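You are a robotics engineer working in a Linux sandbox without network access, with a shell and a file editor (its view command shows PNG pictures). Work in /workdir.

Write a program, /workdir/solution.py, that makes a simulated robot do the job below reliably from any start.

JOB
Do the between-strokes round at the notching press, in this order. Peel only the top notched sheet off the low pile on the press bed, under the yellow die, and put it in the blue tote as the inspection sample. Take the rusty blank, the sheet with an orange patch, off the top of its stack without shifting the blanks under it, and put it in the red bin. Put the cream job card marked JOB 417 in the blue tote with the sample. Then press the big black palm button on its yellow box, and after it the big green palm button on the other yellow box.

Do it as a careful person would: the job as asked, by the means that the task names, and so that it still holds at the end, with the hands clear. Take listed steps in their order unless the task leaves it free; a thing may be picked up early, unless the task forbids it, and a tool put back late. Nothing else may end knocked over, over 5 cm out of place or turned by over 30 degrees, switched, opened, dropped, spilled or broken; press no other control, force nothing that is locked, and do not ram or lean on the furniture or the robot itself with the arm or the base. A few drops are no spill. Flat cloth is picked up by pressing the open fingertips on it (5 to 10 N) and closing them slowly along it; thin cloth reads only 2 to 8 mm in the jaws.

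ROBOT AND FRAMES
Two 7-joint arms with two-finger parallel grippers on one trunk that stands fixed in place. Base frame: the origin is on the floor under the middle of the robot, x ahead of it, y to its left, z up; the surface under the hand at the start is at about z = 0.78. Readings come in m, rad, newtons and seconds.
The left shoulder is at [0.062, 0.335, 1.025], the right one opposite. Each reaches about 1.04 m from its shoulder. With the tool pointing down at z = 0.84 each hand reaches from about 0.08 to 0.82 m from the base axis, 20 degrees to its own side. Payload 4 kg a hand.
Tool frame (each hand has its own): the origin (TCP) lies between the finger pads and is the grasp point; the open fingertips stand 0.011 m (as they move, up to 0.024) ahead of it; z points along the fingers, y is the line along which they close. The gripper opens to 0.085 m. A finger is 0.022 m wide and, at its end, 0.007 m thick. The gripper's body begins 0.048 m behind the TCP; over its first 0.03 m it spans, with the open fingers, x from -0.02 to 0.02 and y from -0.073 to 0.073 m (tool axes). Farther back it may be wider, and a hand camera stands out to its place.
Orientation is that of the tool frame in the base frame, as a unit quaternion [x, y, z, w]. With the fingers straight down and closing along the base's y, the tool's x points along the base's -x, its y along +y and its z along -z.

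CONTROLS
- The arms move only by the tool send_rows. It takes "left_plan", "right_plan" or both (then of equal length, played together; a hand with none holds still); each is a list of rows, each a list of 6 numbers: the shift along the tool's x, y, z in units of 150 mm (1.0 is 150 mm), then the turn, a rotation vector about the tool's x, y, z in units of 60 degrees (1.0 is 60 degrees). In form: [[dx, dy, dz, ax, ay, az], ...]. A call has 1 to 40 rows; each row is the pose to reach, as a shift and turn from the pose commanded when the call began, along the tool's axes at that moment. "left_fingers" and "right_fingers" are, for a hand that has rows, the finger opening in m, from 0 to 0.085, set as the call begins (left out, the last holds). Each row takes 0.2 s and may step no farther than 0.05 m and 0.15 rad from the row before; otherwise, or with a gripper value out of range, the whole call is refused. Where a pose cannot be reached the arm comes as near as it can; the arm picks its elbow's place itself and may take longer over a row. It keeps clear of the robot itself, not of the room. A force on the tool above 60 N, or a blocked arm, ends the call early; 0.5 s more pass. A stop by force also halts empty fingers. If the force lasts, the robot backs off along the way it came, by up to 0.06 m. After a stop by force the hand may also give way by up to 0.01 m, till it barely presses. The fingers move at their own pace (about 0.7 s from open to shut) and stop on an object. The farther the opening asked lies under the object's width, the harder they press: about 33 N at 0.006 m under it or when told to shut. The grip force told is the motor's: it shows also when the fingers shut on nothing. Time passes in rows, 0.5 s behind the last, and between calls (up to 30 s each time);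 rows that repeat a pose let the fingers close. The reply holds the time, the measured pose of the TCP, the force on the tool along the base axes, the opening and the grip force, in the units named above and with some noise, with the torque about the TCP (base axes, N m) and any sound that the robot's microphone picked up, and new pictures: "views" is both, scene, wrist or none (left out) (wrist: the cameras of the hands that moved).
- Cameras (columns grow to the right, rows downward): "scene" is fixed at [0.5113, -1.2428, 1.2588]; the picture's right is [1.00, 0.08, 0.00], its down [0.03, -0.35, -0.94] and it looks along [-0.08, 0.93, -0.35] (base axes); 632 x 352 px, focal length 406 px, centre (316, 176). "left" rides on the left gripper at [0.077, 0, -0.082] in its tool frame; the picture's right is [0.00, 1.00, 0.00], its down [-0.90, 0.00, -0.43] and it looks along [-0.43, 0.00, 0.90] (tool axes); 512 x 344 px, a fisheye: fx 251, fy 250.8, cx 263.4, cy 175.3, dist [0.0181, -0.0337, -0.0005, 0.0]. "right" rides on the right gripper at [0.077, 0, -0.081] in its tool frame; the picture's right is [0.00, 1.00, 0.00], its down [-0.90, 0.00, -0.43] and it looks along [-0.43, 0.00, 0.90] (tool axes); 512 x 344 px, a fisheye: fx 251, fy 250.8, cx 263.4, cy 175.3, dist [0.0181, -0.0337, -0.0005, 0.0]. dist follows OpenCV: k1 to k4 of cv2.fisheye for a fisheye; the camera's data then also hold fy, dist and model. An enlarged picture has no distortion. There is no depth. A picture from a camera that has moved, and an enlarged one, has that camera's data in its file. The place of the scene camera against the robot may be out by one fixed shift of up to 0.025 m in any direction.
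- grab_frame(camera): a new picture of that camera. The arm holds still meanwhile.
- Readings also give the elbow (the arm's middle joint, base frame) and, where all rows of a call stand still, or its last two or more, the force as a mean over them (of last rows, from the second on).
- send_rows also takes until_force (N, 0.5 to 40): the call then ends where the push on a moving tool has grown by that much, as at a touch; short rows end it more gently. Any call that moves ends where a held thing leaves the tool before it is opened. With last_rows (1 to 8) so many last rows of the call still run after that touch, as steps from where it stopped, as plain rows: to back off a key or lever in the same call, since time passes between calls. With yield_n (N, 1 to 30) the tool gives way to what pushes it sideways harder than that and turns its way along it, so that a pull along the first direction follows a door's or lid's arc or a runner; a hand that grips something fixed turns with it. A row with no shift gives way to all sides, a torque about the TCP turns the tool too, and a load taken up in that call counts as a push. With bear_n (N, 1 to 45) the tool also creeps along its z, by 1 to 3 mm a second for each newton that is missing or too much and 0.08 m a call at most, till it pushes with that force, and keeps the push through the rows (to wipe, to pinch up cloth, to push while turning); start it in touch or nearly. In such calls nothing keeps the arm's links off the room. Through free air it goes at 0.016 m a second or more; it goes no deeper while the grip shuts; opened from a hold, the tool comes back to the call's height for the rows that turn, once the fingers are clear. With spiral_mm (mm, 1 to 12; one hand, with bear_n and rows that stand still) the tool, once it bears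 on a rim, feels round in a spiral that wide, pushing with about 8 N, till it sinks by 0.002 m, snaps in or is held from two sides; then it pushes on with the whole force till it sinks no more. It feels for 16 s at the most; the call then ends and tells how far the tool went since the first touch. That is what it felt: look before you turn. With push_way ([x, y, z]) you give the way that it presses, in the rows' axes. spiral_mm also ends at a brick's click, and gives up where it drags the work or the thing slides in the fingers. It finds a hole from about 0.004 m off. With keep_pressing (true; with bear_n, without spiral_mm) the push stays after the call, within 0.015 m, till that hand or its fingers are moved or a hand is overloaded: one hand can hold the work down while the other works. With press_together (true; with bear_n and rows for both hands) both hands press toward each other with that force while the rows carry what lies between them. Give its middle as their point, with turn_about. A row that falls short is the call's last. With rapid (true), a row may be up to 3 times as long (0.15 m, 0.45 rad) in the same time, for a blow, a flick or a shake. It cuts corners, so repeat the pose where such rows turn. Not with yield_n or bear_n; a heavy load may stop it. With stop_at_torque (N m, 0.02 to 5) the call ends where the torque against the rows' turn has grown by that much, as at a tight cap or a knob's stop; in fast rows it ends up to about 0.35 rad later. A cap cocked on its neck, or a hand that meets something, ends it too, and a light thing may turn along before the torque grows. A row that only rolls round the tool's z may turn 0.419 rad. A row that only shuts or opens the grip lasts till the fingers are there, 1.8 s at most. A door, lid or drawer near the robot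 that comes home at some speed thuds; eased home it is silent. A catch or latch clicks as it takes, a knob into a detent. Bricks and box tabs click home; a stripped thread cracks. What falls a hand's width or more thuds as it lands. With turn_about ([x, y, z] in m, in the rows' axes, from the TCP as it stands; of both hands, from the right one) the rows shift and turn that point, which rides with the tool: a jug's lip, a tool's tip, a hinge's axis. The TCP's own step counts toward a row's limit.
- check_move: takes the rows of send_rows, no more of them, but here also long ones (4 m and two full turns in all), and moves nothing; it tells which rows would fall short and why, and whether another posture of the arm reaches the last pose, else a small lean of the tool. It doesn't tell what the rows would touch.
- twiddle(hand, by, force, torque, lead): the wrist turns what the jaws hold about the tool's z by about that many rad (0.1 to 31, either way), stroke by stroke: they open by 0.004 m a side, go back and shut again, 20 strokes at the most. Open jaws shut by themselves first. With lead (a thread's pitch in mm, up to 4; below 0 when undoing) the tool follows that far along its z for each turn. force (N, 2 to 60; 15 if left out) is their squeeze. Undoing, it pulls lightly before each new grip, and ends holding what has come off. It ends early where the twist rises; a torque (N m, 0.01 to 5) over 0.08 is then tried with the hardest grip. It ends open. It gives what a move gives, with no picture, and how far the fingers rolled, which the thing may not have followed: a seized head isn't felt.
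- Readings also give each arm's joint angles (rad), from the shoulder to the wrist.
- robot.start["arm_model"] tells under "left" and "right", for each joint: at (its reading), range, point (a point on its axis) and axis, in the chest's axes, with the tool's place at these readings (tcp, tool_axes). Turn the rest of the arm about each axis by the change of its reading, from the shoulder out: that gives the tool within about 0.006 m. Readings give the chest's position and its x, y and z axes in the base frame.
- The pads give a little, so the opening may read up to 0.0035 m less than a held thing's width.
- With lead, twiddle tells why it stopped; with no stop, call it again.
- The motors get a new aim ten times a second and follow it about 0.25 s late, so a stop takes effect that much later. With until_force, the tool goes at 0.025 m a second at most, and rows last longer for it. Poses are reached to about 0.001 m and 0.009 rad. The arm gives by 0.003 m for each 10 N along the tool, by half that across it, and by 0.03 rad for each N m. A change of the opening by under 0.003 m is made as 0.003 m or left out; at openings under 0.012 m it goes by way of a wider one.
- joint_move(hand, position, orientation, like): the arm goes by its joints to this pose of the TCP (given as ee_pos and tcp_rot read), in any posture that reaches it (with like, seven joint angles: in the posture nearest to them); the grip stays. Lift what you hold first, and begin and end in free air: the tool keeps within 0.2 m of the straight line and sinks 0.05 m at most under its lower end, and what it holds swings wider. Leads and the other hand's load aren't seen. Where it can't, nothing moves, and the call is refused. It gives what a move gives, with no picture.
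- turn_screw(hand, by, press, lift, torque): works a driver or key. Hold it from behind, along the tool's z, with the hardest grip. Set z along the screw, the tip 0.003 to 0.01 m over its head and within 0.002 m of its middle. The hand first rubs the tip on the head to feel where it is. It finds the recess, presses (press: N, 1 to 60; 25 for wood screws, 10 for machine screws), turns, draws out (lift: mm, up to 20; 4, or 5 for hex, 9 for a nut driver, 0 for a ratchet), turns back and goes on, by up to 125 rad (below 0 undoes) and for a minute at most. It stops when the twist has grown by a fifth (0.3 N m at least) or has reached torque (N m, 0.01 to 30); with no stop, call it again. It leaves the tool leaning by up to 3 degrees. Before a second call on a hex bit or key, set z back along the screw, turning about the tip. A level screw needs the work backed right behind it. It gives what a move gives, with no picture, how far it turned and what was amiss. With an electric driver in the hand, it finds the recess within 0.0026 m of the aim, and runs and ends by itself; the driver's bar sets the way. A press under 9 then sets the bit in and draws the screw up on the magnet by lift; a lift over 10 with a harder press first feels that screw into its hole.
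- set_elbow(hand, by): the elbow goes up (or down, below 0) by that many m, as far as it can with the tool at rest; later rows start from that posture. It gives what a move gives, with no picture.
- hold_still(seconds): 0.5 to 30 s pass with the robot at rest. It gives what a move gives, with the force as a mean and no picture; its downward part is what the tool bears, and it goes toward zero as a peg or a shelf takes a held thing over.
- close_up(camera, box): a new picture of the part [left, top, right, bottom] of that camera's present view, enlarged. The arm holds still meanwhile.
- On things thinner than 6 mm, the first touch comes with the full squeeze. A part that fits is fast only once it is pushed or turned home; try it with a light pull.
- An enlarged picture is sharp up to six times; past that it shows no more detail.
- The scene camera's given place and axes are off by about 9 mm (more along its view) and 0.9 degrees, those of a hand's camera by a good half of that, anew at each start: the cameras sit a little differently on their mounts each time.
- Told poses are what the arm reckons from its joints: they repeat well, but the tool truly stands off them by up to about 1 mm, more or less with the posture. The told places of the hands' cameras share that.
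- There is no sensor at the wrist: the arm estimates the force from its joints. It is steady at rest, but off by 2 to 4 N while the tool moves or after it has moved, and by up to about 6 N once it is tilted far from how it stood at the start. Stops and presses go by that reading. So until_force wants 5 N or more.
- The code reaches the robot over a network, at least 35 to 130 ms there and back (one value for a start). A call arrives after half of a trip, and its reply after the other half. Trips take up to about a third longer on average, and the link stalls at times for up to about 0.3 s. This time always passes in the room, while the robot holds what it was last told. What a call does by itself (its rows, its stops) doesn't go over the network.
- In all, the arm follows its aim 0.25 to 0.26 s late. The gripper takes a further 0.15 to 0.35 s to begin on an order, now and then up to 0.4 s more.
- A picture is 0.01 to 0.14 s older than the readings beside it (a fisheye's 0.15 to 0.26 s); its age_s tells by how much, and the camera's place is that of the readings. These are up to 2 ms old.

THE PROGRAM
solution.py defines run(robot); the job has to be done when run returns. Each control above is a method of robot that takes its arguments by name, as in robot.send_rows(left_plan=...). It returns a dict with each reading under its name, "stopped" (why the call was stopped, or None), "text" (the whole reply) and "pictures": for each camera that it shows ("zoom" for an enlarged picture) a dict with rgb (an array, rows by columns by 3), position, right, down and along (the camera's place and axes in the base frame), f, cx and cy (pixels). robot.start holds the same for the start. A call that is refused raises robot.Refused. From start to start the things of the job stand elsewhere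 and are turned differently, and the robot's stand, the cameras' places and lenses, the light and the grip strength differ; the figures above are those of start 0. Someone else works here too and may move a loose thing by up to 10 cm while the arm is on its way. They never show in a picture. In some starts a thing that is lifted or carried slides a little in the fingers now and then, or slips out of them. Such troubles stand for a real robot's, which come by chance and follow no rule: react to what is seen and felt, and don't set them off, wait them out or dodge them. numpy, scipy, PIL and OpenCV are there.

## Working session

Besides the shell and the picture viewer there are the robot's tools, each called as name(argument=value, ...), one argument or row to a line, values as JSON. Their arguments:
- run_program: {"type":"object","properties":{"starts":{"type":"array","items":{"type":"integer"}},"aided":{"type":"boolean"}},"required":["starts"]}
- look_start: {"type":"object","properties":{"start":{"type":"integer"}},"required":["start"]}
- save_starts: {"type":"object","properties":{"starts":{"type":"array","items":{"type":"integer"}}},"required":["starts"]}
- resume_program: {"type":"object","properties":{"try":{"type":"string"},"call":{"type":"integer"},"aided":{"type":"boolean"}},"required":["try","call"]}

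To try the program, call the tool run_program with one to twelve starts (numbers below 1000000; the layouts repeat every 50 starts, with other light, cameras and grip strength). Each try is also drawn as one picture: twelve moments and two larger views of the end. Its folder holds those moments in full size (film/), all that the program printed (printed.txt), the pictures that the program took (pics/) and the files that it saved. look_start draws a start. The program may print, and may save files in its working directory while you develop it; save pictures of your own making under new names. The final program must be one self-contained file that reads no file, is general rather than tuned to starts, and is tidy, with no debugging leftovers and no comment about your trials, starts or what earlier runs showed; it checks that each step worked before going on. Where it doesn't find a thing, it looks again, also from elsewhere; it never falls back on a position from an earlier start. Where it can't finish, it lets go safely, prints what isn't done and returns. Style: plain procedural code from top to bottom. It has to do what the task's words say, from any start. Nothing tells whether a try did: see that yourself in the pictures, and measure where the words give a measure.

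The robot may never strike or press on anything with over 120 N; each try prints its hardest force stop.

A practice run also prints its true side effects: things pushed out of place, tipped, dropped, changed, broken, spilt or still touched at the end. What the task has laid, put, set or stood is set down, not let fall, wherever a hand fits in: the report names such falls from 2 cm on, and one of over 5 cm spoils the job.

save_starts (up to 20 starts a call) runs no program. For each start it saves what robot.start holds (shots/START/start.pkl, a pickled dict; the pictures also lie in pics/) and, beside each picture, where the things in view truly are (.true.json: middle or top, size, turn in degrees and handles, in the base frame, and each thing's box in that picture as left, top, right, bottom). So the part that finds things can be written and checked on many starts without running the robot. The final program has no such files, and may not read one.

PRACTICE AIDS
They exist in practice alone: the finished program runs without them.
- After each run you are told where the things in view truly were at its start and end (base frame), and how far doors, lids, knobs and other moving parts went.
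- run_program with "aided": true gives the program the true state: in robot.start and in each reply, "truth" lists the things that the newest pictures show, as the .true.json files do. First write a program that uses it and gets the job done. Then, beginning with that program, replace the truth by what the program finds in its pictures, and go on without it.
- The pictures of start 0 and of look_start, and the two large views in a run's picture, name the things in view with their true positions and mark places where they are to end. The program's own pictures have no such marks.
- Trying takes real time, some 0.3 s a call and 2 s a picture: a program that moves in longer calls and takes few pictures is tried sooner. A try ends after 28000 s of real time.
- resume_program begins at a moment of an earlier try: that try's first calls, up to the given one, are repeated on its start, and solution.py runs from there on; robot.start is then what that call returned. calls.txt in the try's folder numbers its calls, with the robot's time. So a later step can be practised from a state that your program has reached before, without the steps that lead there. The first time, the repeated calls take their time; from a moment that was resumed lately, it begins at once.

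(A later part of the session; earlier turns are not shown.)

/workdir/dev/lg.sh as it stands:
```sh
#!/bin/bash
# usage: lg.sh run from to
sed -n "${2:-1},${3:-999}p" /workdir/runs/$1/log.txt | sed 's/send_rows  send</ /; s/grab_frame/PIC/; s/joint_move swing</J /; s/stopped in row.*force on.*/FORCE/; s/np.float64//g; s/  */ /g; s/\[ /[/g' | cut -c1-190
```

run_program(
  starts=[141,142,102,149,128,111,108,133,127,138,124,116],
  aided=true,
)

```text
start 141: the program ran to its end; ended at 108 s after 41 calls; force stops 0; side effects: notched is still touched; picture: runs/025_start141/film.png
truly, at the start (base frame, m): notched sheet middle [0.819, -0.103, 0.787], turned -77.0 degrees; dispatch tote middle [0.461, -0.138, 0.84], turned 180.0 degrees; rusty blank middle [0.702, 0.334, 0.88], turned -90.0 degrees; reject bin middle [0.353, 0.472, 0.842], turned 90.0 degrees; job card middle [0.3, 0.054, 0.811], turned -90.0 degrees; black palm button middle [0.535, 0.08, 0.849], slid to -0.0 (shut 0.0, open 0.006); green palm button middle [0.535, -0.3, 0.849], slid to -0.0 (shut 0.0, open 0.006); counter reset button middle [0.515, 0.255, 0.852], slid to -0.0 (shut 0.0, open 0.005); sanding block middle [0.3, 0.054, 0.795], turned -90.0 degrees; mode selector middle [0.53, 0.35, 0.854], turned to 0.0 degrees (shut 0.0, open 60.0)
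truly, at the end (base frame, m): notched sheet middle [0.653, -0.172, 1.085], turned -98.0 degrees; dispatch tote middle [0.461, -0.138, 0.84], turned 180.0 degrees; rusty blank middle [0.702, 0.334, 0.88], turned -90.0 degrees; reject bin middle [0.353, 0.472, 0.842], turned 90.0 degrees; job card middle [0.3, 0.054, 0.811], turned -90.0 degrees; black palm button middle [0.535, 0.08, 0.849], slid to -0.0 (shut 0.0, open 0.006); green palm button middle [0.535, -0.3, 0.849], slid to -0.0 (shut 0.0, open 0.006); emergency stop knob middle [0.535, 0.53, 0.869], slid to 0.0 (shut 0.0, open 0.008); shank nut middle [0.939, -0.149, 1.039], turned to 0.0 degrees (shut 0.0, open 360.0); start button middle [0.52, 0.465, 0.852], slid to -0.0 (shut 0.0, open 0.005); stop button middle [0.52, 0.415, 0.852], slid to -0.0 (shut 0.0, open 0.005); mode selector middle [0.53, 0.35, 0.854], turned to 0.0 degrees (shut 0.0, open 60.0); notched sheet middle [0.812, -0.099, 0.784], turned -80.0 degrees; notched sheet middle [0.81, -0.098, 0.783], turned -81.0 degrees; notched sheet middle [0.807, -0.097, 0.781], turned -82.0 degrees; notched sheet middle [0.816, -0.1, 0.786], turned -78.0 degrees
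truly, parts that move: black palm button slides from 0 (shut) to 6 (open) mm: -0 at the start, -0 to -0 on the way, -0 at the end; green palm button slides from 0 (shut) to 6 (open) mm: -0 at the start, -0 to -0 on the way, -0 at the end; counter reset button slides from 0 (shut) to 5 (open) mm: -0 at the start, -0 to -0 on the way, -0 at the end; mode selector turns from 0 (shut) to 60 (open) degrees: 0 at the start, 0 to 0 on the way, 0 at the end; stop button slides from 0 (shut) to 5 (open) mm: -0 at the start, -0 to -0 on the way, -0 at the end; start button slides from 0 (shut) to 5 (open) mm: -0 at the start, -0 to -0 on the way, -0 at the end; emergency stop knob slides from 0 (shut) to 8 (open) mm: 0 at the start, 0 to 0 on the way, 0 at the end; mains isolator turns from 0 (shut) to 90 (open) degrees: 90 at the start, 90 to 90 on the way, 90 at the end
the right arm found no way to its work

start 142: the program ran to its end; ended at 299 s after 134 calls; force stops 0; side effects: none; picture: runs/025_start142/film.png
truly, at the start (base frame, m): notched sheet middle [0.819, -0.153, 0.787], turned -77.0 degrees; dispatch tote middle [0.338, -0.63, 0.84], turned 164.0 degrees; rusty blank middle [0.702, 0.284, 0.88], turned -90.0 degrees; reject bin middle [0.46, -0.102, 0.842], turned 84.0 degrees; job card middle [0.3, -0.27, 0.811], turned -90.0 degrees; black palm button middle [0.535, 0.03, 0.849], slid to -0.0 (shut 0.0, open 0.006); green palm button middle [0.535, -0.35, 0.849], slid to -0.0 (shut 0.0, open 0.006); counter reset button middle [0.515, 0.205, 0.852], slid to -0.0 (shut 0.0, open 0.005); sanding block middle [0.3, -0.27, 0.795], turned -90.0 degrees; mode selector middle [0.53, 0.3, 0.854], turned to 0.0 degrees (shut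 0.0, open 60.0)
truly, at the end (base frame, m): notched sheet middle [0.342, -0.614, 0.784], turned -17.0 degrees; dispatch tote middle [0.338, -0.63, 0.84], turned 164.0 degrees; rusty blank middle [0.461, -0.105, 0.784], turned 174.0 degrees; reject bin middle [0.46, -0.103, 0.843], turned 84.0 degrees; job card middle [0.4, -0.647, 0.786], turned 164.0 degrees; black palm button middle [0.535, 0.03, 0.849], slid to -0.0 (shut 0.0, open 0.006); green palm button middle [0.535, -0.35, 0.849], slid to -0.0 (shut 0.0, open 0.006); emergency stop knob middle [0.535, 0.48, 0.869], slid to 0.0 (shut 0.0, open 0.008); start button middle [0.52, 0.415, 0.852], slid to -0.0 (shut 0.0, open 0.005); stop button middle [0.52, 0.365, 0.852], slid to -0.0 (shut 0.0, open 0.005); mode selector middle [0.53, 0.3, 0.854], turned to 0.0 degrees (shut 0.0, open 60.0); sanding block middle [0.299, -0.277, 0.795], turned -90.0 degrees; marker pen middle [0.35, 0.7, 0.789], turned -82.0 degrees; shank nut middle [0.939, -0.199, 1.039], turned to 0.0 degrees (shut 0.0, open 360.0)
truly, parts that move: black palm button slides from 0 (shut) to 6 (open) mm: -0 at the start, -0 to 3.7 on the way, -0 at the end; green palm button slides from 0 (shut) to 6 (open) mm: -0 at the start, -0 to 3.8 on the way, -0 at the end; counter reset button slides from 0 (shut) to 5 (open) mm: -0 at the start, -0 to -0 on the way, -0 at the end; mode selector turns from 0 (shut) to 60 (open) degrees: 0 at the start, 0 to 0 on the way, 0 at the end; stop button slides from 0 (shut) to 5 (open) mm: -0 at the start, -0 to -0 on the way, -0 at the end; start button slides from 0 (shut) to 5 (open) mm: -0 at the start, -0 to -0 on the way, -0 at the end; emergency stop knob slides from 0 (shut) to 8 (open) mm: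 0 at the start, 0 to 0 on the way, 0 at the end; mains isolator turns from 0 (shut) to 90 (open) degrees: 90 at the start, 90 to 90 on the way, 90 at the end

start 102: the program ran to its end; ended at 168 s after 70 calls; force stops 0; side effects: none; picture: runs/025_start102/film.png
truly, at the start (base frame, m): notched sheet middle [0.819, -0.203, 0.787], turned -77.0 degrees; dispatch tote middle [0.374, -0.329, 0.84], turned 85.0 degrees; rusty blank middle [0.702, 0.234, 0.88], turned -90.0 degrees; reject bin middle [0.333, 0.248, 0.842], turned 3.0 degrees; job card middle [0.3, -0.071, 0.811], turned -90.0 degrees; black palm button middle [0.535, -0.02, 0.849], slid to -0.0 (shut 0.0, open 0.006); green palm button middle [0.535, -0.4, 0.849], slid to -0.0 (shut 0.0, open 0.006); counter reset button middle [0.515, 0.155, 0.852], slid to -0.0 (shut 0.0, open 0.005); mode selector middle [0.53, 0.25, 0.854], turned to 0.0 degrees (shut 0.0, open 60.0); stop button middle [0.52, 0.315, 0.852], slid to -0.0 (shut 0.0, open 0.005); sanding block middle [0.3, -0.071, 0.795], turned -90.0 degrees; start button middle [0.52, 0.365, 0.852], slid to -0.0 (shut 0.0, open 0.005)
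truly, at the end (base frame, m): notched sheet middle [0.395, -0.33, 0.784], turned -95.0 degrees; dispatch tote middle [0.374, -0.329, 0.84], turned 85.0 degrees; rusty blank middle [0.385, 0.261, 0.841], turned -87.0 degrees; reject bin middle [0.335, 0.248, 0.843], turned 3.0 degrees; job card middle [0.3, -0.071, 0.811], turned -90.0 degrees; black palm button middle [0.535, -0.02, 0.849], slid to -0.0 (shut 0.0, open 0.006); green palm button middle [0.535, -0.4, 0.849], slid to -0.0 (shut 0.0, open 0.006); counter reset button middle [0.515, 0.155, 0.852], slid to -0.0 (shut 0.0, open 0.005); mode selector middle [0.53, 0.25, 0.854], turned to 0.0 degrees (shut 0.0, open 60.0); stop button middle [0.52, 0.315, 0.852], slid to -0.0 (shut 0.0, open 0.005); start button middle [0.52, 0.365, 0.852], slid to -0.0 (shut 0.0, open 0.005); emergency stop knob middle [0.535, 0.43, 0.869], slid to 0.0 (shut 0.0, open 0.008); sanding block middle [0.3, -0.071, 0.795], turned -90.0 degrees; steel blank middle [0.701, 0.234, 0.879], turned -91.0 degrees; steel blank middle [0.702, 0.234, 0.879], turned -91.0 degrees; steel blank middle [0.702, 0.233, 0.878], turned -91.0 degrees
truly, parts that move: black palm button slides from 0 (shut) to 6 (open) mm: -0 at the start, -0 to -0 on the way, -0 at the end; green palm button slides from 0 (shut) to 6 (open) mm: -0 at the start, -0 to -0 on the way, -0 at the end; counter reset button slides from 0 (shut) to 5 (open) mm: -0 at the start, -0 to -0 on the way, -0 at the end; mode selector turns from 0 (shut) to 60 (open) degrees: 0 at the start, 0 to 0 on the way, 0 at the end; stop button slides from 0 (shut) to 5 (open) mm: -0 at the start, -0 to -0 on the way, -0 at the end; start button slides from 0 (shut) to 5 (open) mm: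 -0 at the start, -0 to -0 on the way, -0 at the end; emergency stop knob slides from 0 (shut) to 8 (open) mm: 0 at the start, 0 to 0 on the way, 0 at the end; shank nut turns from 0 (shut) to 360 (open) degrees: 0 at the start, 0 to 0 on the way, 0 at the end
the left hand did not arrive (stopped in row 4 (left hand): the held thing left the tool; the commanded pose is now the measured one)

start 149: the program ran to its end; ended at 276 s after 132 calls; force stops 0; side effects: none; picture: runs/025_start149/film.png
truly, at the start (base frame, m): notched sheet middle [0.819, -0.203, 0.787], turned -77.0 degrees; dispatch tote middle [0.423, -0.224, 0.841], turned 99.0 degrees; rusty blank middle [0.702, 0.234, 0.88], turned -90.0 degrees; reject bin middle [0.348, 0.35, 0.842], turned -99.0 degrees; job card middle [0.3, 0.033, 0.811], turned -90.0 degrees; black palm button middle [0.535, -0.02, 0.849], slid to -0.0 (shut 0.0, open 0.006); green palm button middle [0.535, -0.4, 0.849], slid to -0.0 (shut 0.0, open 0.006); counter reset button middle [0.515, 0.155, 0.852], slid to -0.0 (shut 0.0, open 0.005); mode selector middle [0.53, 0.25, 0.854], turned to 0.0 degrees (shut 0.0, open 60.0); sanding block middle [0.3, 0.033, 0.795], turned -90.0 degrees; mains isolator middle [0.43, -0.88, 0.863], turned to 90.0 degrees (shut 0.0, open 90.0); stop button middle [0.52, 0.315, 0.852], slid to -0.0 (shut 0.0, open 0.005); start button middle [0.52, 0.365, 0.852], slid to -0.0 (shut 0.0, open 0.005)
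truly, at the end (base frame, m): notched sheet middle [0.442, -0.222, 0.786], turned -81.0 degrees; dispatch tote middle [0.423, -0.224, 0.841], turned 99.0 degrees; rusty blank middle [0.349, 0.351, 0.784], turned -8.0 degrees; reject bin middle [0.348, 0.351, 0.843], turned -99.0 degrees; job card middle [0.414, -0.162, 0.787], turned -171.0 degrees; black palm button middle [0.535, -0.02, 0.849], slid to -0.0 (shut 0.0, open 0.006); green palm button middle [0.535, -0.4, 0.849], slid to -0.0 (shut 0.0, open 0.006); emergency stop knob middle [0.535, 0.43, 0.869], slid to 0.0 (shut 0.0, open 0.008); start button middle [0.52, 0.365, 0.852], slid to -0.0 (shut 0.0, open 0.005); stop button middle [0.52, 0.315, 0.852], slid to -0.0 (shut 0.0, open 0.005); marker pen middle [0.35, 0.65, 0.789], turned -82.0 degrees; mode selector middle [0.53, 0.25, 0.854], turned to 0.0 degrees (shut 0.0, open 60.0); shank nut middle [0.939, -0.249, 1.039], turned to 0.0 degrees (shut 0.0, open 360.0); big spanner middle [0.255, 0.674, 0.785], turned -88.0 degrees
truly, parts that move: black palm button slides from 0 (shut) to 6 (open) mm: -0 at the start, -0 to 3.6 on the way, -0 at the end; green palm button slides from 0 (shut) to 6 (open) mm: -0 at the start, -0 to 3.9 on the way, -0 at the end; counter reset button slides from 0 (shut) to 5 (open) mm: -0 at the start, -0 to -0 on the way, -0 at the end; mode selector turns from 0 (shut) to 60 (open) degrees: 0 at the start, 0 to 0 on the way, 0 at the end; mains isolator turns from 0 (shut) to 90 (open) degrees: 90 at the start, 90 to 90 on the way, 90 at the end; stop button slides from 0 (shut) to 5 (open) mm: -0 at the start, -0 to -0 on the way, -0 at the end; start button slides from 0 (shut) to 5 (open) mm: -0 at the start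, -0 to -0 on the way, -0 at the end; emergency stop knob slides from 0 (shut) to 8 (open) mm: 0 at the start, 0 to 0 on the way, 0 at the end

start 128: the program ran to its end; ended at 297 s after 129 calls; force stops 0; side effects: none; picture: runs/025_start128/film.png
truly, at the start (base frame, m): notched sheet middle [0.869, -0.203, 0.787], turned -77.0 degrees; dispatch tote middle [0.402, -0.673, 0.84], turned 63.0 degrees; rusty blank middle [0.752, 0.234, 0.88], turned -90.0 degrees; reject bin middle [0.355, -0.013, 0.843], turned 174.0 degrees; job card middle [0.35, -0.319, 0.811], turned -90.0 degrees; black palm button middle [0.585, -0.02, 0.849], slid to -0.0 (shut 0.0, open 0.006); green palm button middle [0.585, -0.4, 0.849], slid to -0.0 (shut 0.0, open 0.006); counter reset button middle [0.565, 0.155, 0.852], slid to -0.0 (shut 0.0, open 0.005); sanding block middle [0.35, -0.319, 0.795], turned -90.0 degrees; mode selector middle [0.58, 0.25, 0.854], turned to 0.0 degrees (shut 0.0, open 60.0); stop button middle [0.57, 0.315, 0.852], slid to -0.0 (shut 0.0, open 0.005)
truly, at the end (base frame, m): notched sheet middle [0.419, -0.683, 0.784], turned -117.0 degrees; dispatch tote middle [0.402, -0.673, 0.84], turned 63.0 degrees; rusty blank middle [0.353, -0.012, 0.784], turned -97.0 degrees; reject bin middle [0.356, -0.013, 0.843], turned 175.0 degrees; job card middle [0.444, -0.62, 0.786], turned -116.0 degrees; black palm button middle [0.585, -0.02, 0.849], slid to -0.0 (shut 0.0, open 0.006); green palm button middle [0.585, -0.4, 0.849], slid to -0.0 (shut 0.0, open 0.006); emergency stop knob middle [0.585, 0.43, 0.869], slid to 0.0 (shut 0.0, open 0.008); marker pen middle [0.4, 0.65, 0.789], turned -82.0 degrees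; stop button middle [0.57, 0.315, 0.852], slid to -0.0 (shut 0.0, open 0.005); sanding block middle [0.349, -0.33, 0.795], turned -89.0 degrees; big spanner middle [0.305, 0.674, 0.785], turned -88.0 degrees; shank nut middle [0.989, -0.249, 1.039], turned to 0.0 degrees (shut 0.0, open 360.0); mode selector middle [0.58, 0.25, 0.854], turned to 0.0 degrees (shut 0.0, open 60.0)
truly, parts that move: black palm button slides from 0 (shut) to 6 (open) mm: -0 at the start, -0 to 3.4 on the way, -0 at the end; green palm button slides from 0 (shut) to 6 (open) mm: -0 at the start, -0 to 3.7 on the way, -0 at the end; counter reset button slides from 0 (shut) to 5 (open) mm: -0 at the start, -0 to -0 on the way, -0 at the end; mode selector turns from 0 (shut) to 60 (open) degrees: 0 at the start, 0 to 0 on the way, 0 at the end; stop button slides from 0 (shut) to 5 (open) mm: -0 at the start, -0 to -0 on the way, -0 at the end; start button slides from 0 (shut) to 5 (open) mm: -0 at the start, -0 to -0 on the way, -0 at the end; emergency stop knob slides from 0 (shut) to 8 (open) mm: 0 at the start, 0 to 0 on the way, 0 at the end; shank nut turns from 0 (shut) to 360 (open) degrees: 0 at the start, 0 to 0 on the way, 0 at the end

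start 111: the program ran to its end; ended at 212 s after 100 calls; force stops 0; side effects: none; picture: runs/025_start111/film.png
truly, at the start (base frame, m): notched sheet middle [0.819, -0.203, 0.787], turned -77.0 degrees; dispatch tote middle [0.362, -0.599, 0.84], turned -3.0 degrees; rusty blank middle [0.702, 0.234, 0.88], turned -90.0 degrees; reject bin middle [0.288, -0.057, 0.842], turned 15.0 degrees; job card middle [0.3, -0.309, 0.811], turned -90.0 degrees; black palm button middle [0.535, -0.02, 0.849], slid to -0.0 (shut 0.0, open 0.006); green palm button middle [0.535, -0.4, 0.849], slid to -0.0 (shut 0.0, open 0.006); counter reset button middle [0.515, 0.155, 0.852], slid to -0.0 (shut 0.0, open 0.005); mode selector middle [0.53, 0.25, 0.854], turned to 0.0 degrees (shut 0.0, open 60.0); steel blank middle [0.702, 0.234, 0.879], turned -91.0 degrees; steel blank middle [0.702, 0.234, 0.879], turned -91.0 degrees; steel blank middle [0.702, 0.234, 0.878], turned -91.0 degrees; steel blank middle [0.701, 0.235, 0.875], turned -92.0 degrees; steel blank middle [0.702, 0.235, 0.876], turned -91.0 degrees; strapped blank bundle middle [0.703, 0.236, 0.859], turned -92.0 degrees; stop button middle [0.52, 0.315, 0.852], slid to -0.0 (shut 0.0, open 0.005)
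truly, at the end (base frame, m): notched sheet middle [0.361, -0.618, 0.784], turned 177.0 degrees; dispatch tote middle [0.362, -0.599, 0.84], turned -3.0 degrees; rusty blank middle [0.29, -0.057, 0.784], turned -75.0 degrees; reject bin middle [0.289, -0.057, 0.843], turned 15.0 degrees; job card middle [0.3, -0.309, 0.811], turned -90.0 degrees; black palm button middle [0.535, -0.02, 0.849], slid to -0.0 (shut 0.0, open 0.006); green palm button middle [0.535, -0.4, 0.849], slid to -0.0 (shut 0.0, open 0.006); emergency stop knob middle [0.535, 0.43, 0.869], slid to 0.0 (shut 0.0, open 0.008); start button middle [0.52, 0.365, 0.852], slid to -0.0 (shut 0.0, open 0.005); stop button middle [0.52, 0.315, 0.852], slid to -0.0 (shut 0.0, open 0.005); marker pen middle [0.35, 0.65, 0.789], turned -82.0 degrees; mode selector middle [0.53, 0.25, 0.854], turned to 0.0 degrees (shut 0.0, open 60.0); big spanner middle [0.255, 0.674, 0.785], turned -88.0 degrees; sanding block middle [0.3, -0.309, 0.795], turned -90.0 degrees
truly, parts that move: black palm button slides from 0 (shut) to 6 (open) mm: -0 at the start, -0 to -0 on the way, -0 at the end; green palm button slides from 0 (shut) to 6 (open) mm: -0 at the start, -0 to -0 on the way, -0 at the end; counter reset button slides from 0 (shut) to 5 (open) mm: -0 at the start, -0 to -0 on the way, -0 at the end; mode selector turns from 0 (shut) to 60 (open) degrees: 0 at the start, 0 to 0 on the way, 0 at the end; stop button slides from 0 (shut) to 5 (open) mm: -0 at the start, -0 to -0 on the way, -0 at the end; start button slides from 0 (shut) to 5 (open) mm: -0 at the start, -0 to -0 on the way, -0 at the end; emergency stop knob slides from 0 (shut) to 8 (open) mm: 0 at the start, 0 to 0 on the way, 0 at the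 end; shank nut turns from 0 (shut) to 360 (open) degrees: 0 at the start, 0 to 0 on the way, 0 at the end
the right arm found no way to its work

start 108: the program ran to its end; ended at 303 s after 131 calls; force stops 0; side effects: none; picture: runs/025_start108/film.png
truly, at the start (base frame, m): notched sheet middle [0.819, -0.153, 0.787], turned -77.0 degrees; dispatch tote middle [0.356, -0.516, 0.84], turned 82.0 degrees; rusty blank middle [0.702, 0.284, 0.88], turned -90.0 degrees; reject bin middle [0.314, -0.056, 0.842], turned -176.0 degrees; job card middle [0.3, -0.262, 0.811], turned -90.0 degrees; black palm button middle [0.535, 0.03, 0.849], slid to -0.0 (shut 0.0, open 0.006); green palm button middle [0.535, -0.35, 0.849], slid to -0.0 (shut 0.0, open 0.006); counter reset button middle [0.515, 0.205, 0.852], slid to -0.0 (shut 0.0, open 0.005); sanding block middle [0.3, -0.262, 0.795], turned -90.0 degrees; mode selector middle [0.53, 0.3, 0.854], turned to 0.0 degrees (shut 0.0, open 60.0); steel blank middle [0.702, 0.284, 0.879], turned -91.0 degrees; steel blank middle [0.701, 0.285, 0.875], turned -92.0 degrees; steel blank middle [0.702, 0.285, 0.876], turned -91.0 degrees; steel blank middle [0.702, 0.285, 0.875], turned -91.0 degrees; strapped blank bundle middle [0.703, 0.286, 0.859], turned -92.0 degrees; strapped blank bundle middle [0.703, 0.286, 0.828], turned -92.0 degrees
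truly, at the end (base frame, m): notched sheet middle [0.375, -0.517, 0.784], turned -98.0 degrees; dispatch tote middle [0.356, -0.516, 0.84], turned 82.0 degrees; rusty blank middle [0.316, -0.056, 0.784], turned -85.0 degrees; reject bin middle [0.315, -0.056, 0.843], turned -176.0 degrees; job card middle [0.361, -0.463, 0.786], turned 170.0 degrees; black palm button middle [0.535, 0.03, 0.849], slid to -0.0 (shut 0.0, open 0.006); green palm button middle [0.535, -0.35, 0.849], slid to -0.0 (shut 0.0, open 0.006); emergency stop knob middle [0.535, 0.48, 0.869], slid to 0.0 (shut 0.0, open 0.008); start button middle [0.52, 0.415, 0.852], slid to -0.0 (shut 0.0, open 0.005); stop button middle [0.52, 0.365, 0.852], slid to -0.0 (shut 0.0, open 0.005); mode selector middle [0.53, 0.3, 0.854], turned to 0.0 degrees (shut 0.0, open 60.0); sanding block middle [0.299, -0.265, 0.795], turned -110.0 degrees; marker pen middle [0.35, 0.7, 0.789], turned -82.0 degrees; shank nut middle [0.939, -0.199, 1.039], turned to 0.0 degrees (shut 0.0, open 360.0)
truly, parts that move: black palm button slides from 0 (shut) to 6 (open) mm: -0 at the start, -0 to 3.8 on the way, -0 at the end; green palm button slides from 0 (shut) to 6 (open) mm: -0 at the start, -0 to 4 on the way, -0 at the end; counter reset button slides from 0 (shut) to 5 (open) mm: -0 at the start, -0 to -0 on the way, -0 at the end; mode selector turns from 0 (shut) to 60 (open) degrees: 0 at the start, 0 to 0 on the way, 0 at the end; stop button slides from 0 (shut) to 5 (open) mm: -0 at the start, -0 to -0 on the way, -0 at the end; start button slides from 0 (shut) to 5 (open) mm: -0 at the start, -0 to -0 on the way, -0 at the end; emergency stop knob slides from 0 (shut) to 8 (open) mm: 0 at the start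, 0 to 0 on the way, 0 at the end; mains isolator turns from 0 (shut) to 90 (open) degrees: 90 at the start, 90 to 90 on the way, 90 at the end

start 133: the program ran to its end; ended at 289 s after 131 calls; force stops 0; side effects: none; picture: runs/025_start133/film.png
truly, at the start (base frame, m): notched sheet middle [0.819, -0.103, 0.787], turned -77.0 degrees; dispatch tote middle [0.34, -0.269, 0.84], turned -90.0 degrees; rusty blank middle [0.702, 0.334, 0.88], turned -90.0 degrees; reject bin middle [0.316, 0.37, 0.842], turned 59.0 degrees; job card middle [0.3, 0.061, 0.811], turned -90.0 degrees; black palm button middle [0.535, 0.08, 0.849], slid to -0.0 (shut 0.0, open 0.006); green palm button middle [0.535, -0.3, 0.849], slid to -0.0 (shut 0.0, open 0.006); counter reset button middle [0.515, 0.255, 0.852], slid to -0.0 (shut 0.0, open 0.005); mode selector middle [0.53, 0.35, 0.854], turned to 0.0 degrees (shut 0.0, open 60.0); stop button middle [0.52, 0.415, 0.852], slid to -0.0 (shut 0.0, open 0.005); sanding block middle [0.3, 0.061, 0.795], turned -90.0 degrees; mains isolator middle [0.43, -0.78, 0.863], turned to 90.0 degrees (shut 0.0, open 90.0); steel blank middle [0.702, 0.334, 0.879], turned -91.0 degrees; steel blank middle [0.702, 0.334, 0.879], turned -91.0 degrees; start button middle [0.52, 0.465, 0.852], slid to -0.0 (shut 0.0, open 0.005); steel blank middle [0.701, 0.335, 0.875], turned -92.0 degrees
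truly, at the end (base frame, m): notched sheet middle [0.319, -0.27, 0.784], turned 90.0 degrees; dispatch tote middle [0.34, -0.269, 0.84], turned -90.0 degrees; rusty blank middle [0.314, 0.365, 0.784], turned -31.0 degrees; reject bin middle [0.316, 0.37, 0.843], turned 59.0 degrees; job card middle [0.339, -0.333, 0.786], turned 180.0 degrees; black palm button middle [0.535, 0.08, 0.849], slid to -0.0 (shut 0.0, open 0.006); green palm button middle [0.535, -0.3, 0.849], slid to -0.0 (shut 0.0, open 0.006); emergency stop knob middle [0.535, 0.53, 0.869], slid to 0.0 (shut 0.0, open 0.008); start button middle [0.52, 0.465, 0.852], slid to -0.0 (shut 0.0, open 0.005); stop button middle [0.52, 0.415, 0.852], slid to -0.0 (shut 0.0, open 0.005); mode selector middle [0.53, 0.35, 0.854], turned to 0.0 degrees (shut 0.0, open 60.0); counter reset button middle [0.515, 0.255, 0.852], slid to -0.0 (shut 0.0, open 0.005); shank nut middle [0.939, -0.149, 1.039], turned to 0.0 degrees (shut 0.0, open 360.0); steel blank middle [0.702, 0.334, 0.879], turned -91.0 degrees; steel blank middle [0.701, 0.334, 0.879], turned -91.0 degrees; steel blank middle [0.701, 0.334, 0.878], turned -91.0 degrees
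truly, parts that move: black palm button slides from 0 (shut) to 6 (open) mm: -0 at the start, -0 to 3.9 on the way, -0 at the end; green palm button slides from 0 (shut) to 6 (open) mm: -0 at the start, -0 to 3.8 on the way, -0 at the end; counter reset button slides from 0 (shut) to 5 (open) mm: -0 at the start, -0 to -0 on the way, -0 at the end; mode selector turns from 0 (shut) to 60 (open) degrees: 0 at the start, 0 to 0 on the way, 0 at the end; stop button slides from 0 (shut) to 5 (open) mm: -0 at the start, -0 to -0 on the way, -0 at the end; mains isolator turns from 0 (shut) to 90 (open) degrees: 90 at the start, 90 to 90 on the way, 90 at the end; start button slides from 0 (shut) to 5 (open) mm: -0 at the start, -0 to -0 on the way, -0 at the end; emergency stop knob slides from 0 (shut) to 8 (open) mm: 0 at the start, 0 to 0 on the way, 0 at the end

start 127: the program ran to its end; ended at 312 s after 145 calls; force stops 0; side effects: none; picture: runs/025_start127/film.png
truly, at the start (base frame, m): notched sheet middle [0.819, -0.203, 0.787], turned -77.0 degrees; dispatch tote middle [0.344, -0.24, 0.84], turned -106.0 degrees; rusty blank middle [0.702, 0.234, 0.88], turned -90.0 degrees; reject bin middle [0.29, 0.331, 0.842], turned 0.0 degrees; job card middle [0.3, 0.039, 0.811], turned -90.0 degrees; black palm button middle [0.535, -0.02, 0.849], slid to -0.0 (shut 0.0, open 0.006); green palm button middle [0.535, -0.4, 0.849], slid to -0.0 (shut 0.0, open 0.006); counter reset button middle [0.515, 0.155, 0.852], slid to -0.0 (shut 0.0, open 0.005); mode selector middle [0.53, 0.25, 0.854], turned to 0.0 degrees (shut 0.0, open 60.0); stop button middle [0.52, 0.315, 0.852], slid to -0.0 (shut 0.0, open 0.005); sanding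 block middle [0.3, 0.039, 0.795], turned -90.0 degrees; start button middle [0.52, 0.365, 0.852], slid to -0.0 (shut 0.0, open 0.005); steel blank middle [0.702, 0.234, 0.879], turned -91.0 degrees; steel blank middle [0.702, 0.234, 0.879], turned -91.0 degrees; steel blank middle [0.702, 0.234, 0.878], turned -91.0 degrees; steel blank middle [0.703, 0.234, 0.877], turned -91.0 degrees
truly, at the end (base frame, m): notched sheet middle [0.365, -0.244, 0.784], turned -106.0 degrees; dispatch tote middle [0.344, -0.24, 0.84], turned -106.0 degrees; rusty blank middle [0.286, 0.33, 0.784], turned 90.0 degrees; reject bin middle [0.29, 0.331, 0.843], turned 0.0 degrees; job card middle [0.306, -0.212, 0.786], turned -106.0 degrees; black palm button middle [0.535, -0.02, 0.849], slid to -0.0 (shut 0.0, open 0.006); green palm button middle [0.535, -0.4, 0.849], slid to -0.0 (shut 0.0, open 0.006); emergency stop knob middle [0.535, 0.43, 0.869], slid to 0.0 (shut 0.0, open 0.008); start button middle [0.52, 0.365, 0.852], slid to -0.0 (shut 0.0, open 0.005); stop button middle [0.52, 0.315, 0.852], slid to -0.0 (shut 0.0, open 0.005); marker pen middle [0.35, 0.65, 0.789], turned -82.0 degrees; mode selector middle [0.53, 0.25, 0.854], turned to 0.0 degrees (shut 0.0, open 60.0); shank nut middle [0.939, -0.249, 1.039], turned to 0.0 degrees (shut 0.0, open 360.0); big spanner middle [0.255, 0.674, 0.785], turned -88.0 degrees
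truly, parts that move: black palm button slides from 0 (shut) to 6 (open) mm: -0 at the start, -0 to 3.5 on the way, -0 at the end; green palm button slides from 0 (shut) to 6 (open) mm: -0 at the start, -0 to 3.8 on the way, -0 at the end; counter reset button slides from 0 (shut) to 5 (open) mm: -0 at the start, -0 to -0 on the way, -0 at the end; mode selector turns from 0 (shut) to 60 (open) degrees: 0 at the start, 0 to 0 on the way, 0 at the end; stop button slides from 0 (shut) to 5 (open) mm: -0 at the start, -0 to -0 on the way, -0 at the end; start button slides from 0 (shut) to 5 (open) mm: -0 at the start, -0 to -0 on the way, -0 at the end; emergency stop knob slides from 0 (shut) to 8 (open) mm: 0 at the start, 0 to 0 on the way, 0 at the end; mains isolator turns from 0 (shut) to 90 (open) degrees: 90 at the start, 90 to 90 on the way, 90 at the end

start 138: the program ran to its end; ended at 247 s after 108 calls; force stops 0; side effects: job card is still touched; picture: runs/025_start138/film.png
truly, at the start (base frame, m): notched sheet middle [0.819, -0.103, 0.787], turned -77.0 degrees; dispatch tote middle [0.367, -0.309, 0.84], turned 71.0 degrees; rusty blank middle [0.702, 0.334, 0.88], turned -90.0 degrees; reject bin middle [0.285, 0.346, 0.842], turned 178.0 degrees; job card middle [0.3, 0.076, 0.811], turned -90.0 degrees; black palm button middle [0.535, 0.08, 0.849], slid to -0.0 (shut 0.0, open 0.006); green palm button middle [0.535, -0.3, 0.849], slid to -0.0 (shut 0.0, open 0.006); counter reset button middle [0.515, 0.255, 0.852], slid to -0.0 (shut 0.0, open 0.005); sanding block middle [0.3, 0.076, 0.795], turned -90.0 degrees; mode selector middle [0.53, 0.35, 0.854], turned to 0.0 degrees (shut 0.0, open 60.0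); stop button middle [0.52, 0.415, 0.852], slid to -0.0 (shut 0.0, open 0.005)
truly, at the end (base frame, m): notched sheet middle [0.386, -0.315, 0.784], turned -109.0 degrees; dispatch tote middle [0.367, -0.309, 0.84], turned 71.0 degrees; rusty blank middle [0.282, 0.344, 0.784], turned 87.0 degrees; reject bin middle [0.284, 0.346, 0.843], turned 178.0 degrees; job card middle [0.31, 0.042, 1.066], turned -122.0 degrees; black palm button middle [0.535, 0.08, 0.849], slid to -0.0 (shut 0.0, open 0.006); green palm button middle [0.535, -0.3, 0.849], slid to -0.0 (shut 0.0, open 0.006); emergency stop knob middle [0.535, 0.53, 0.869], slid to 0.0 (shut 0.0, open 0.008); start button middle [0.52, 0.465, 0.852], slid to -0.0 (shut 0.0, open 0.005); sanding block middle [0.302, 0.072, 0.795], turned -89.0 degrees; stop button middle [0.52, 0.415, 0.852], slid to -0.0 (shut 0.0, open 0.005); mode selector middle [0.53, 0.35, 0.854], turned to 0.0 degrees (shut 0.0, open 60.0); counter reset button middle [0.515, 0.255, 0.852], slid to -0.0 (shut 0.0, open 0.005); steel blank middle [0.702, 0.334, 0.879], turned -91.0 degrees; steel blank middle [0.701, 0.334, 0.879], turned -91.0 degrees; steel blank middle [0.702, 0.334, 0.878], turned -91.0 degrees
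truly, parts that move: black palm button slides from 0 (shut) to 6 (open) mm: -0 at the start, -0 to -0 on the way, -0 at the end; green palm button slides from 0 (shut) to 6 (open) mm: -0 at the start, -0 to -0 on the way, -0 at the end; counter reset button slides from 0 (shut) to 5 (open) mm: -0 at the start, -0 to -0 on the way, -0 at the end; mode selector turns from 0 (shut) to 60 (open) degrees: 0 at the start, 0 to 0 on the way, 0 at the end; stop button slides from 0 (shut) to 5 (open) mm: -0 at the start, -0 to -0 on the way, -0 at the end; start button slides from 0 (shut) to 5 (open) mm: -0 at the start, -0 to -0 on the way, -0 at the end; emergency stop knob slides from 0 (shut) to 8 (open) mm: 0 at the start, 0 to 0 on the way, 0 at the end; mains isolator turns from 0 (shut) to 90 (open) degrees: 90 at the start, 90 to 90 on the way, 90 at the end
the right arm found no way to its work

start 124: the program ran to its end; ended at 325 s after 147 calls; force stops 0; side effects: none; picture: runs/025_start124/film.png
truly, at the start (base frame, m): notched sheet middle [0.819, -0.103, 0.787], turned -77.0 degrees; dispatch tote middle [0.38, -0.336, 0.84], turned -103.0 degrees; rusty blank middle [0.702, 0.334, 0.88], turned -90.0 degrees; reject bin middle [0.364, 0.274, 0.842], turned -13.0 degrees; job card middle [0.3, 0.066, 0.811], turned -90.0 degrees; black palm button middle [0.535, 0.08, 0.849], slid to -0.0 (shut 0.0, open 0.006); green palm button middle [0.535, -0.3, 0.849], slid to -0.0 (shut 0.0, open 0.006); counter reset button middle [0.515, 0.255, 0.852], slid to -0.0 (shut 0.0, open 0.005); mode selector middle [0.53, 0.35, 0.854], turned to 0.0 degrees (shut 0.0, open 60.0); sanding block middle [0.3, 0.066, 0.795], turned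 -90.0 degrees; stop button middle [0.52, 0.415, 0.852], slid to -0.0 (shut 0.0, open 0.005); steel blank middle [0.702, 0.334, 0.879], turned -91.0 degrees; steel blank middle [0.702, 0.334, 0.879], turned -91.0 degrees; steel blank middle [0.702, 0.334, 0.878], turned -91.0 degrees; steel blank middle [0.701, 0.335, 0.875], turned -92.0 degrees; steel blank middle [0.702, 0.335, 0.876], turned -91.0 degrees
truly, at the end (base frame, m): notched sheet middle [0.399, -0.34, 0.784], turned -103.0 degrees; dispatch tote middle [0.38, -0.336, 0.84], turned -103.0 degrees; rusty blank middle [0.358, 0.276, 0.784], turned -103.0 degrees; reject bin middle [0.364, 0.274, 0.843], turned -13.0 degrees; job card middle [0.393, -0.279, 0.786], turned -104.0 degrees; black palm button middle [0.535, 0.08, 0.849], slid to -0.0 (shut 0.0, open 0.006); green palm button middle [0.535, -0.3, 0.849], slid to -0.0 (shut 0.0, open 0.006); emergency stop knob middle [0.535, 0.53, 0.869], slid to 0.0 (shut 0.0, open 0.008); start button middle [0.52, 0.465, 0.852], slid to -0.0 (shut 0.0, open 0.005); stop button middle [0.52, 0.415, 0.852], slid to -0.0 (shut 0.0, open 0.005); mode selector middle [0.53, 0.35, 0.854], turned to 0.0 degrees (shut 0.0, open 60.0); counter reset button middle [0.515, 0.255, 0.852], slid to -0.0 (shut 0.0, open 0.005); shank nut middle [0.939, -0.149, 1.039], turned to 0.0 degrees (shut 0.0, open 360.0); steel blank middle [0.702, 0.333, 0.879], turned -91.0 degrees; steel blank middle [0.701, 0.333, 0.879], turned -91.0 degrees; steel blank middle [0.702, 0.333, 0.878], turned -91.0 degrees
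truly, parts that move: black palm button slides from 0 (shut) to 6 (open) mm: -0 at the start, -0 to 3.8 on the way, -0 at the end; green palm button slides from 0 (shut) to 6 (open) mm: -0 at the start, -0 to 3.9 on the way, -0 at the end; counter reset button slides from 0 (shut) to 5 (open) mm: -0 at the start, -0 to -0 on the way, -0 at the end; mode selector turns from 0 (shut) to 60 (open) degrees: 0 at the start, 0 to 0 on the way, 0 at the end; stop button slides from 0 (shut) to 5 (open) mm: -0 at the start, -0 to -0 on the way, -0 at the end; start button slides from 0 (shut) to 5 (open) mm: -0 at the start, -0 to -0 on the way, -0 at the end; emergency stop knob slides from 0 (shut) to 8 (open) mm: 0 at the start, 0 to 0 on the way, 0 at the end; mains isolator turns from 0 (shut) to 90 (open) degrees: 90 at the start, 90 to 90 on the way, 90 at the end

start 116: the program ran to its end; ended at 301 s after 131 calls; force stops 0; side effects: none; picture: runs/025_start116/film.png
truly, at the start (base frame, m): notched sheet middle [0.819, -0.153, 0.787], turned -77.0 degrees; dispatch tote middle [0.301, -0.246, 0.84], turned -88.0 degrees; rusty blank middle [0.702, 0.284, 0.88], turned -90.0 degrees; reject bin middle [0.339, 0.317, 0.842], turned -9.0 degrees; job card middle [0.3, 0.0, 0.811], turned -90.0 degrees; black palm button middle [0.535, 0.03, 0.849], slid to -0.0 (shut 0.0, open 0.006); green palm button middle [0.535, -0.35, 0.849], slid to -0.0 (shut 0.0, open 0.006); counter reset button middle [0.515, 0.205, 0.852], slid to -0.0 (shut 0.0, open 0.005); mode selector middle [0.53, 0.3, 0.854], turned to 0.0 degrees (shut 0.0, open 60.0); sanding block middle [0.3, 0.0, 0.795], turned -90.0 degrees; stop button middle [0.52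, 0.365, 0.852], slid to -0.0 (shut 0.0, open 0.005)
truly, at the end (base frame, m): notched sheet middle [0.286, -0.246, 0.784], turned 93.0 degrees; dispatch tote middle [0.301, -0.246, 0.84], turned -88.0 degrees; rusty blank middle [0.336, 0.317, 0.784], turned -99.0 degrees; reject bin middle [0.34, 0.317, 0.843], turned -9.0 degrees; job card middle [0.301, -0.189, 0.786], turned -176.0 degrees; black palm button middle [0.535, 0.03, 0.849], slid to -0.0 (shut 0.0, open 0.006); green palm button middle [0.535, -0.35, 0.849], slid to -0.0 (shut 0.0, open 0.006); emergency stop knob middle [0.535, 0.48, 0.869], slid to 0.0 (shut 0.0, open 0.008); start button middle [0.52, 0.415, 0.852], slid to -0.0 (shut 0.0, open 0.005); stop button middle [0.52, 0.365, 0.852], slid to -0.0 (shut 0.0, open 0.005); mode selector middle [0.53, 0.3, 0.854], turned to 0.0 degrees (shut 0.0, open 60.0); marker pen middle [0.35, 0.7, 0.789], turned -82.0 degrees; shank nut middle [0.939, -0.199, 1.039], turned to 0.0 degrees (shut 0.0, open 360.0)
truly, parts that move: black palm button slides from 0 (shut) to 6 (open) mm: -0 at the start, -0 to 3.8 on the way, -0 at the end; green palm button slides from 0 (shut) to 6 (open) mm: -0 at the start, -0 to 3.9 on the way, -0 at the end; counter reset button slides from 0 (shut) to 5 (open) mm: -0 at the start, -0 to -0 on the way, -0 at the end; mode selector turns from 0 (shut) to 60 (open) degrees: 0 at the start, 0 to 0 on the way, 0 at the end; stop button slides from 0 (shut) to 5 (open) mm: -0 at the start, -0 to -0 on the way, -0 at the end; start button slides from 0 (shut) to 5 (open) mm: -0 at the start, -0 to -0 on the way, -0 at the end; emergency stop knob slides from 0 (shut) to 8 (open) mm: 0 at the start, 0 to 0 on the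 way, 0 at the end; mains isolator turns from 0 (shut) to 90 (open) degrees: 90 at the start, 90 to 90 on the way, 90 at the end
```

```bash
cd /workdir && dev/lg.sh 025_start142 | tail -22; echo; dev/lg.sh 025_start102 | tail -32; for s in 141 111 138; do echo == $s;  dev/lg.sh 025_start$s | tail -8; done; grep -h -c REFUSED runs/025*/log.txt
```

```text
BUTTON [0.0002 -0.0008 -0.0036] True
120 267.6 l press_button [0.5348 0.0308 0.9085] F [0. 1.1 0.7] w 0.0 17.7 
121 269.9 l move<rise [0.5347 0.0304 1.1305] F [0.2 0.1 -0.8] w 0.0 17.2 
122 274.1 l joint_move joints_to<swing<travel [0.4196 0.5202 1.17 ] F [0.5 0.9 -1.2] w 0.0 18.0 [-0.5 0.1 0.1 1.4 -0.1 1.5 0.6] 
123 276.4 r joint_move joints_to<swing<travel [0.4851 -0.3492 1.1305] F [1.3 -1.7 0.8] w 0.0159 0.1 [-0.3 0. -0.2 1.6 0. 1.2 0. ] 
124 278.0 r move<press_button [0.4846 -0.3509 0.9967] F [1.8 -1.4 -0.3] w 0.0848 0.0 
125 278.0 r PIC find_button<press_button [0.4846 -0.3509 0.9967] F [1.8 -1.4 -0.3] w 0.0848 0.0 
126 280.6 r move<press_button [0.5345 -0.3504 0.893 ] F [1.7 -1.4 0.1] w 0.0 18.3 
127 284.9 r press_button [0.5353 -0.3503 0.8777] F [-0.6 -1.3 6. ] w 0.0 13.1 the force on the tool change heard: click
BUTTON [0.0003 -0.0003 -0.0035] True
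128 286.9 r press_button [0.5352 -0.3503 0.8776] F [0. -1.1 6.6] w 0.0 13.0 the force on the tool change
BUTTON [0.0002 -0.0003 -0.0036] True
129 288.9 r press_button [0.5352 -0.3504 0.8776] F [-1. -0.9 6.4] w 0.0 13.2 the force on the tool change
BUTTON [0.0002 -0.0004 -0.0036] True
130 291.1 r press_button [0.5352 -0.3502 0.8776] F [-1. 0.3 5.5] w 0.0 13.1 the force on the tool change
BUTTON [0.0002 -0.0002 -0.0036] True
131 293.1 r press_button [0.5354 -0.3504 0.8776] F [-0.9 -0.9 5.7] w 0.0 13.2 the force on the tool change
BUTTON [0.0004 -0.0004 -0.0036] True
132 295.1 r press_button [0.5353 -0.3504 0.8776] F [-0.6 -0.6 6.4] w 0.0 13.1 the force on the tool change
BUTTON [0.0003 -0.0004 -0.0036] True
133 296.3 r press_button [0.5354 -0.3505 0.9087] F [1.5 -0.5 0.7] w 0.0 18.4 
134 298.6 r move<rise [0.5345 -0.3506 1.1302] F [2.1 -0.4 1.2] w 0.0 18.8 

 50 130.4 l move<take [0.5664 0.2343 0.9905] F [-1.1 -4.1 -1.4] w 0.0851 0.0 
 51 130.4 l PIC find_flat<take [0.5664 0.2343 0.9905] F [-1.1 -4.1 -1.4] w 0.0851 0.0 
 52 132.8 l move<slide_out [0.7013 0.2335 0.9055] F [-3. -3.7 -1.7] w 0.0851 0.2 
 53 135.2 l touch<slide_out [0.7022 0.2334 0.8959] F [-2. -3. -0.6] w 0.0851 0.0 the force on the tool change
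 54 136.3 l slide_out<take [0.7029 0.2336 0.8952] F [-3.2 -2. 7. ] w 0.0857 0.8 
 55 139.6 l slide_out<take [0.6646 0.2333 0.8953] F [1.1 -3.7 6.9] w 0.0851 0.9 
 56 140.6 l slide_out<take [0.6621 0.2339 0.9141] F [-1. -4.3 -2. ] w 0.0851 0.1 
 57 142.2 l move<take [0.5661 0.2334 0.9901] F [-1.2 -4.2 -1. ] w 0.0851 0.0 
 58 142.2 l PIC find_flat<take [0.5661 0.2334 0.9901] F [-1.2 -4.2 -1. ] w 0.0851 0.0 
 TRUE rusty blank [0.662, 0.233, 0.88] -90.0 tilt 0
MOVED rusty blank (array([0.702, 0.234, 0.88 ]), -90.0) [0.662 0.233 0.88 ] -90.0
 59 147.2 l move<pinch_up [0.5828 0.2049 0.9143] F [-0.9 -5. 0.2] w 0.0348 0.0 
 60 149.0 l move<pinch_up [0.6139 0.2058 0.8873] F [-1.6 -4.9 -0.8] w 0.0348 0.1 
 61 150.9 l touch<pinch_up [0.6136 0.2055 0.881 ] F [-1.5 -4.4 0.7] w 0.0352 1.1 the force on the tool change
 62 152.2 l pinch_up<take [0.6145 0.205 0.88 ] F [-3.2 -4. 7.6] w 0.0355 3.8 
 63 153.8 l pinch_up<take [0.6168 0.2044 0.8876] F [-4. -3.8 11.7] w 0.0217 43.5 
 64 157.8 l pinch_up<take [0.64 0.2054 0.9533] F [-2.8 -3.9 -4.9] w 0.0008 36.3 
 HELD rusty blank [-0.028 0. 0.049]
 65 159.2 l move<take [0.6409 0.2049 1.0045] F [-2.4 -3.9 -3.5] w 0.0008 36.9 
 HELD rusty blank [-0.028 0. 0.049]
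 66 160.2 l move<take [0.6398 0.206 1.0025] F [-1.8 -3.9 -3.1] w 0.0008 36.2 
 HELD rusty blank [-0.029 0. 0.05 ]
 67 162.7 l move<rise [0.6202 0.2059 1.1302] F [-1.5 -3.1 -2.6] w 0.0008 36.5 
 HELD rusty blank [-0.029 -0. 0.05 ]
PUT 3 78 True [(2.09), (2.91), (3.12), (3.38), (3.69), (3.91), (6.18)]
 68 166.6 l joint_move joints_to<swing<travel [0.3407 0.221 1.1703] F [1.2 -2.6 -1.8] w 0.0008 35.8 [0.4 -0.1 -0.1 1.6 0.1 1.5 1.1] 
 HELD rusty blank [-0.029 0. 0.05 ]
 69 166.6 l PIC find_box<put [0.3407 0.221 1.1703] F [1.2 -2.6 -1.8] w 0.0008 35.8 
 HELD rusty blank [-0.028 0. 0.05 ]
 TRUE rusty blank [0.348, 0.249, 1.121] -87.0 tilt 80
 70 167.9 l move<put [0.3407 0.2207 1.0642] F [0.1 -3.4 0.2] w 0.0 35.2 the held thing left the tool heard: thud
FAILED the left hand did not arrive (stopped in row 4 (left hand): the held thing left the tool; the commanded pose is now the measured one)
== 141
 39 103.2 r pinch_up<take [0.7701 -0.1395 0.8698] F [-3.4 -3.2 2.3] w 0.0008 35.1 
 HELD notched sheet [-0.03 0. 0.052]
 40 104.5 r move<take [0.7215 -0.151 0.9187] F [-1. -2.1 -0.5] w 0.0008 35.1 
 HELD notched sheet [-0.028 -0. 0.052]
 41 107.5 r move<rise [0.6204 -0.1515 1.1304] F [-0.8 -0.4 -2.9] w 0.0008 35.6 
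 HELD notched sheet [-0.03 -0. 0.052]
PUT 1 62 True [(3.08), (3.3)]
FAILED the right arm found no way to its work
== 111
 96 200.9 l move<put [0.2913 -0.0842 1.0286] F [-0.7 -0.9 -0.4] w 0.016 0.0 
 97 202.7 l move<put [0.3021 -0.0821 1.1709] F [-1.4 -0.3 1.1] w 0.016 0.1 
 98 202.7 l PIC find_box<put [0.3021 -0.0821 1.1709] F [-1.4 -0.3 1.1] w 0.016 0.1 
 TRUE rusty blank [0.29, -0.057, 0.784] -75.0 tilt 0
GRIP {'angle': 180.0, 'length': 0.076, 'width': 0.127, 'depth': 0.021, 'pitch': 46, 'roll': 1, 'skew': 0, 'offset': 0.0, 'hand': 'right'} [(7.05)]
 99 211.0 l joint_move joints_to<swing<travel [0.4197 0.5202 1.17 ] F [-1.6 -0.8 2. ] w 0.016 0.0 [-0.5 0.1 0.1 1.4 -0.1 1.5 0.6] 
100 212.0 r joint_move joints_to<swing<travel [0.42 -0.5202 1.1704] F [-0.1 0. -0.2] w 0.016 0.0 [-0.5 0.1 0. 1.4 -0.1 1.5 0.6] 
FAILED the right arm found no way to its work
== 138
106 243.8 r pinch_up<take [0.2999 0.0243 0.9216] F [-0.1 0.3 0. ] w 0.0024 32.1 
 HELD job card [-0.001 0. 0.067]
107 244.9 r move<take [0.3004 0.025 0.9719] F [1.4 -0.8 0.2] w 0.0024 31.8 
 HELD job card [-0.002 0.001 0.067]
108 246.9 r move<rise [0.3002 0.025 1.1297] F [1.1 0.1 -0.9] w 0.0024 32.3 
 HELD job card [-0.002 0.001 0.067]
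PUT 0 46 True [(1.76), (1.94), (2.44), (2.54), (2.72), (2.74), (2.98), (3.02), (3.28), (3.42), (3.83), (4.13), (6.18), (8.93)]
FAILED the right arm found no way to its work
0
0
0
0
0
0
0
0
0
0
0
0
```

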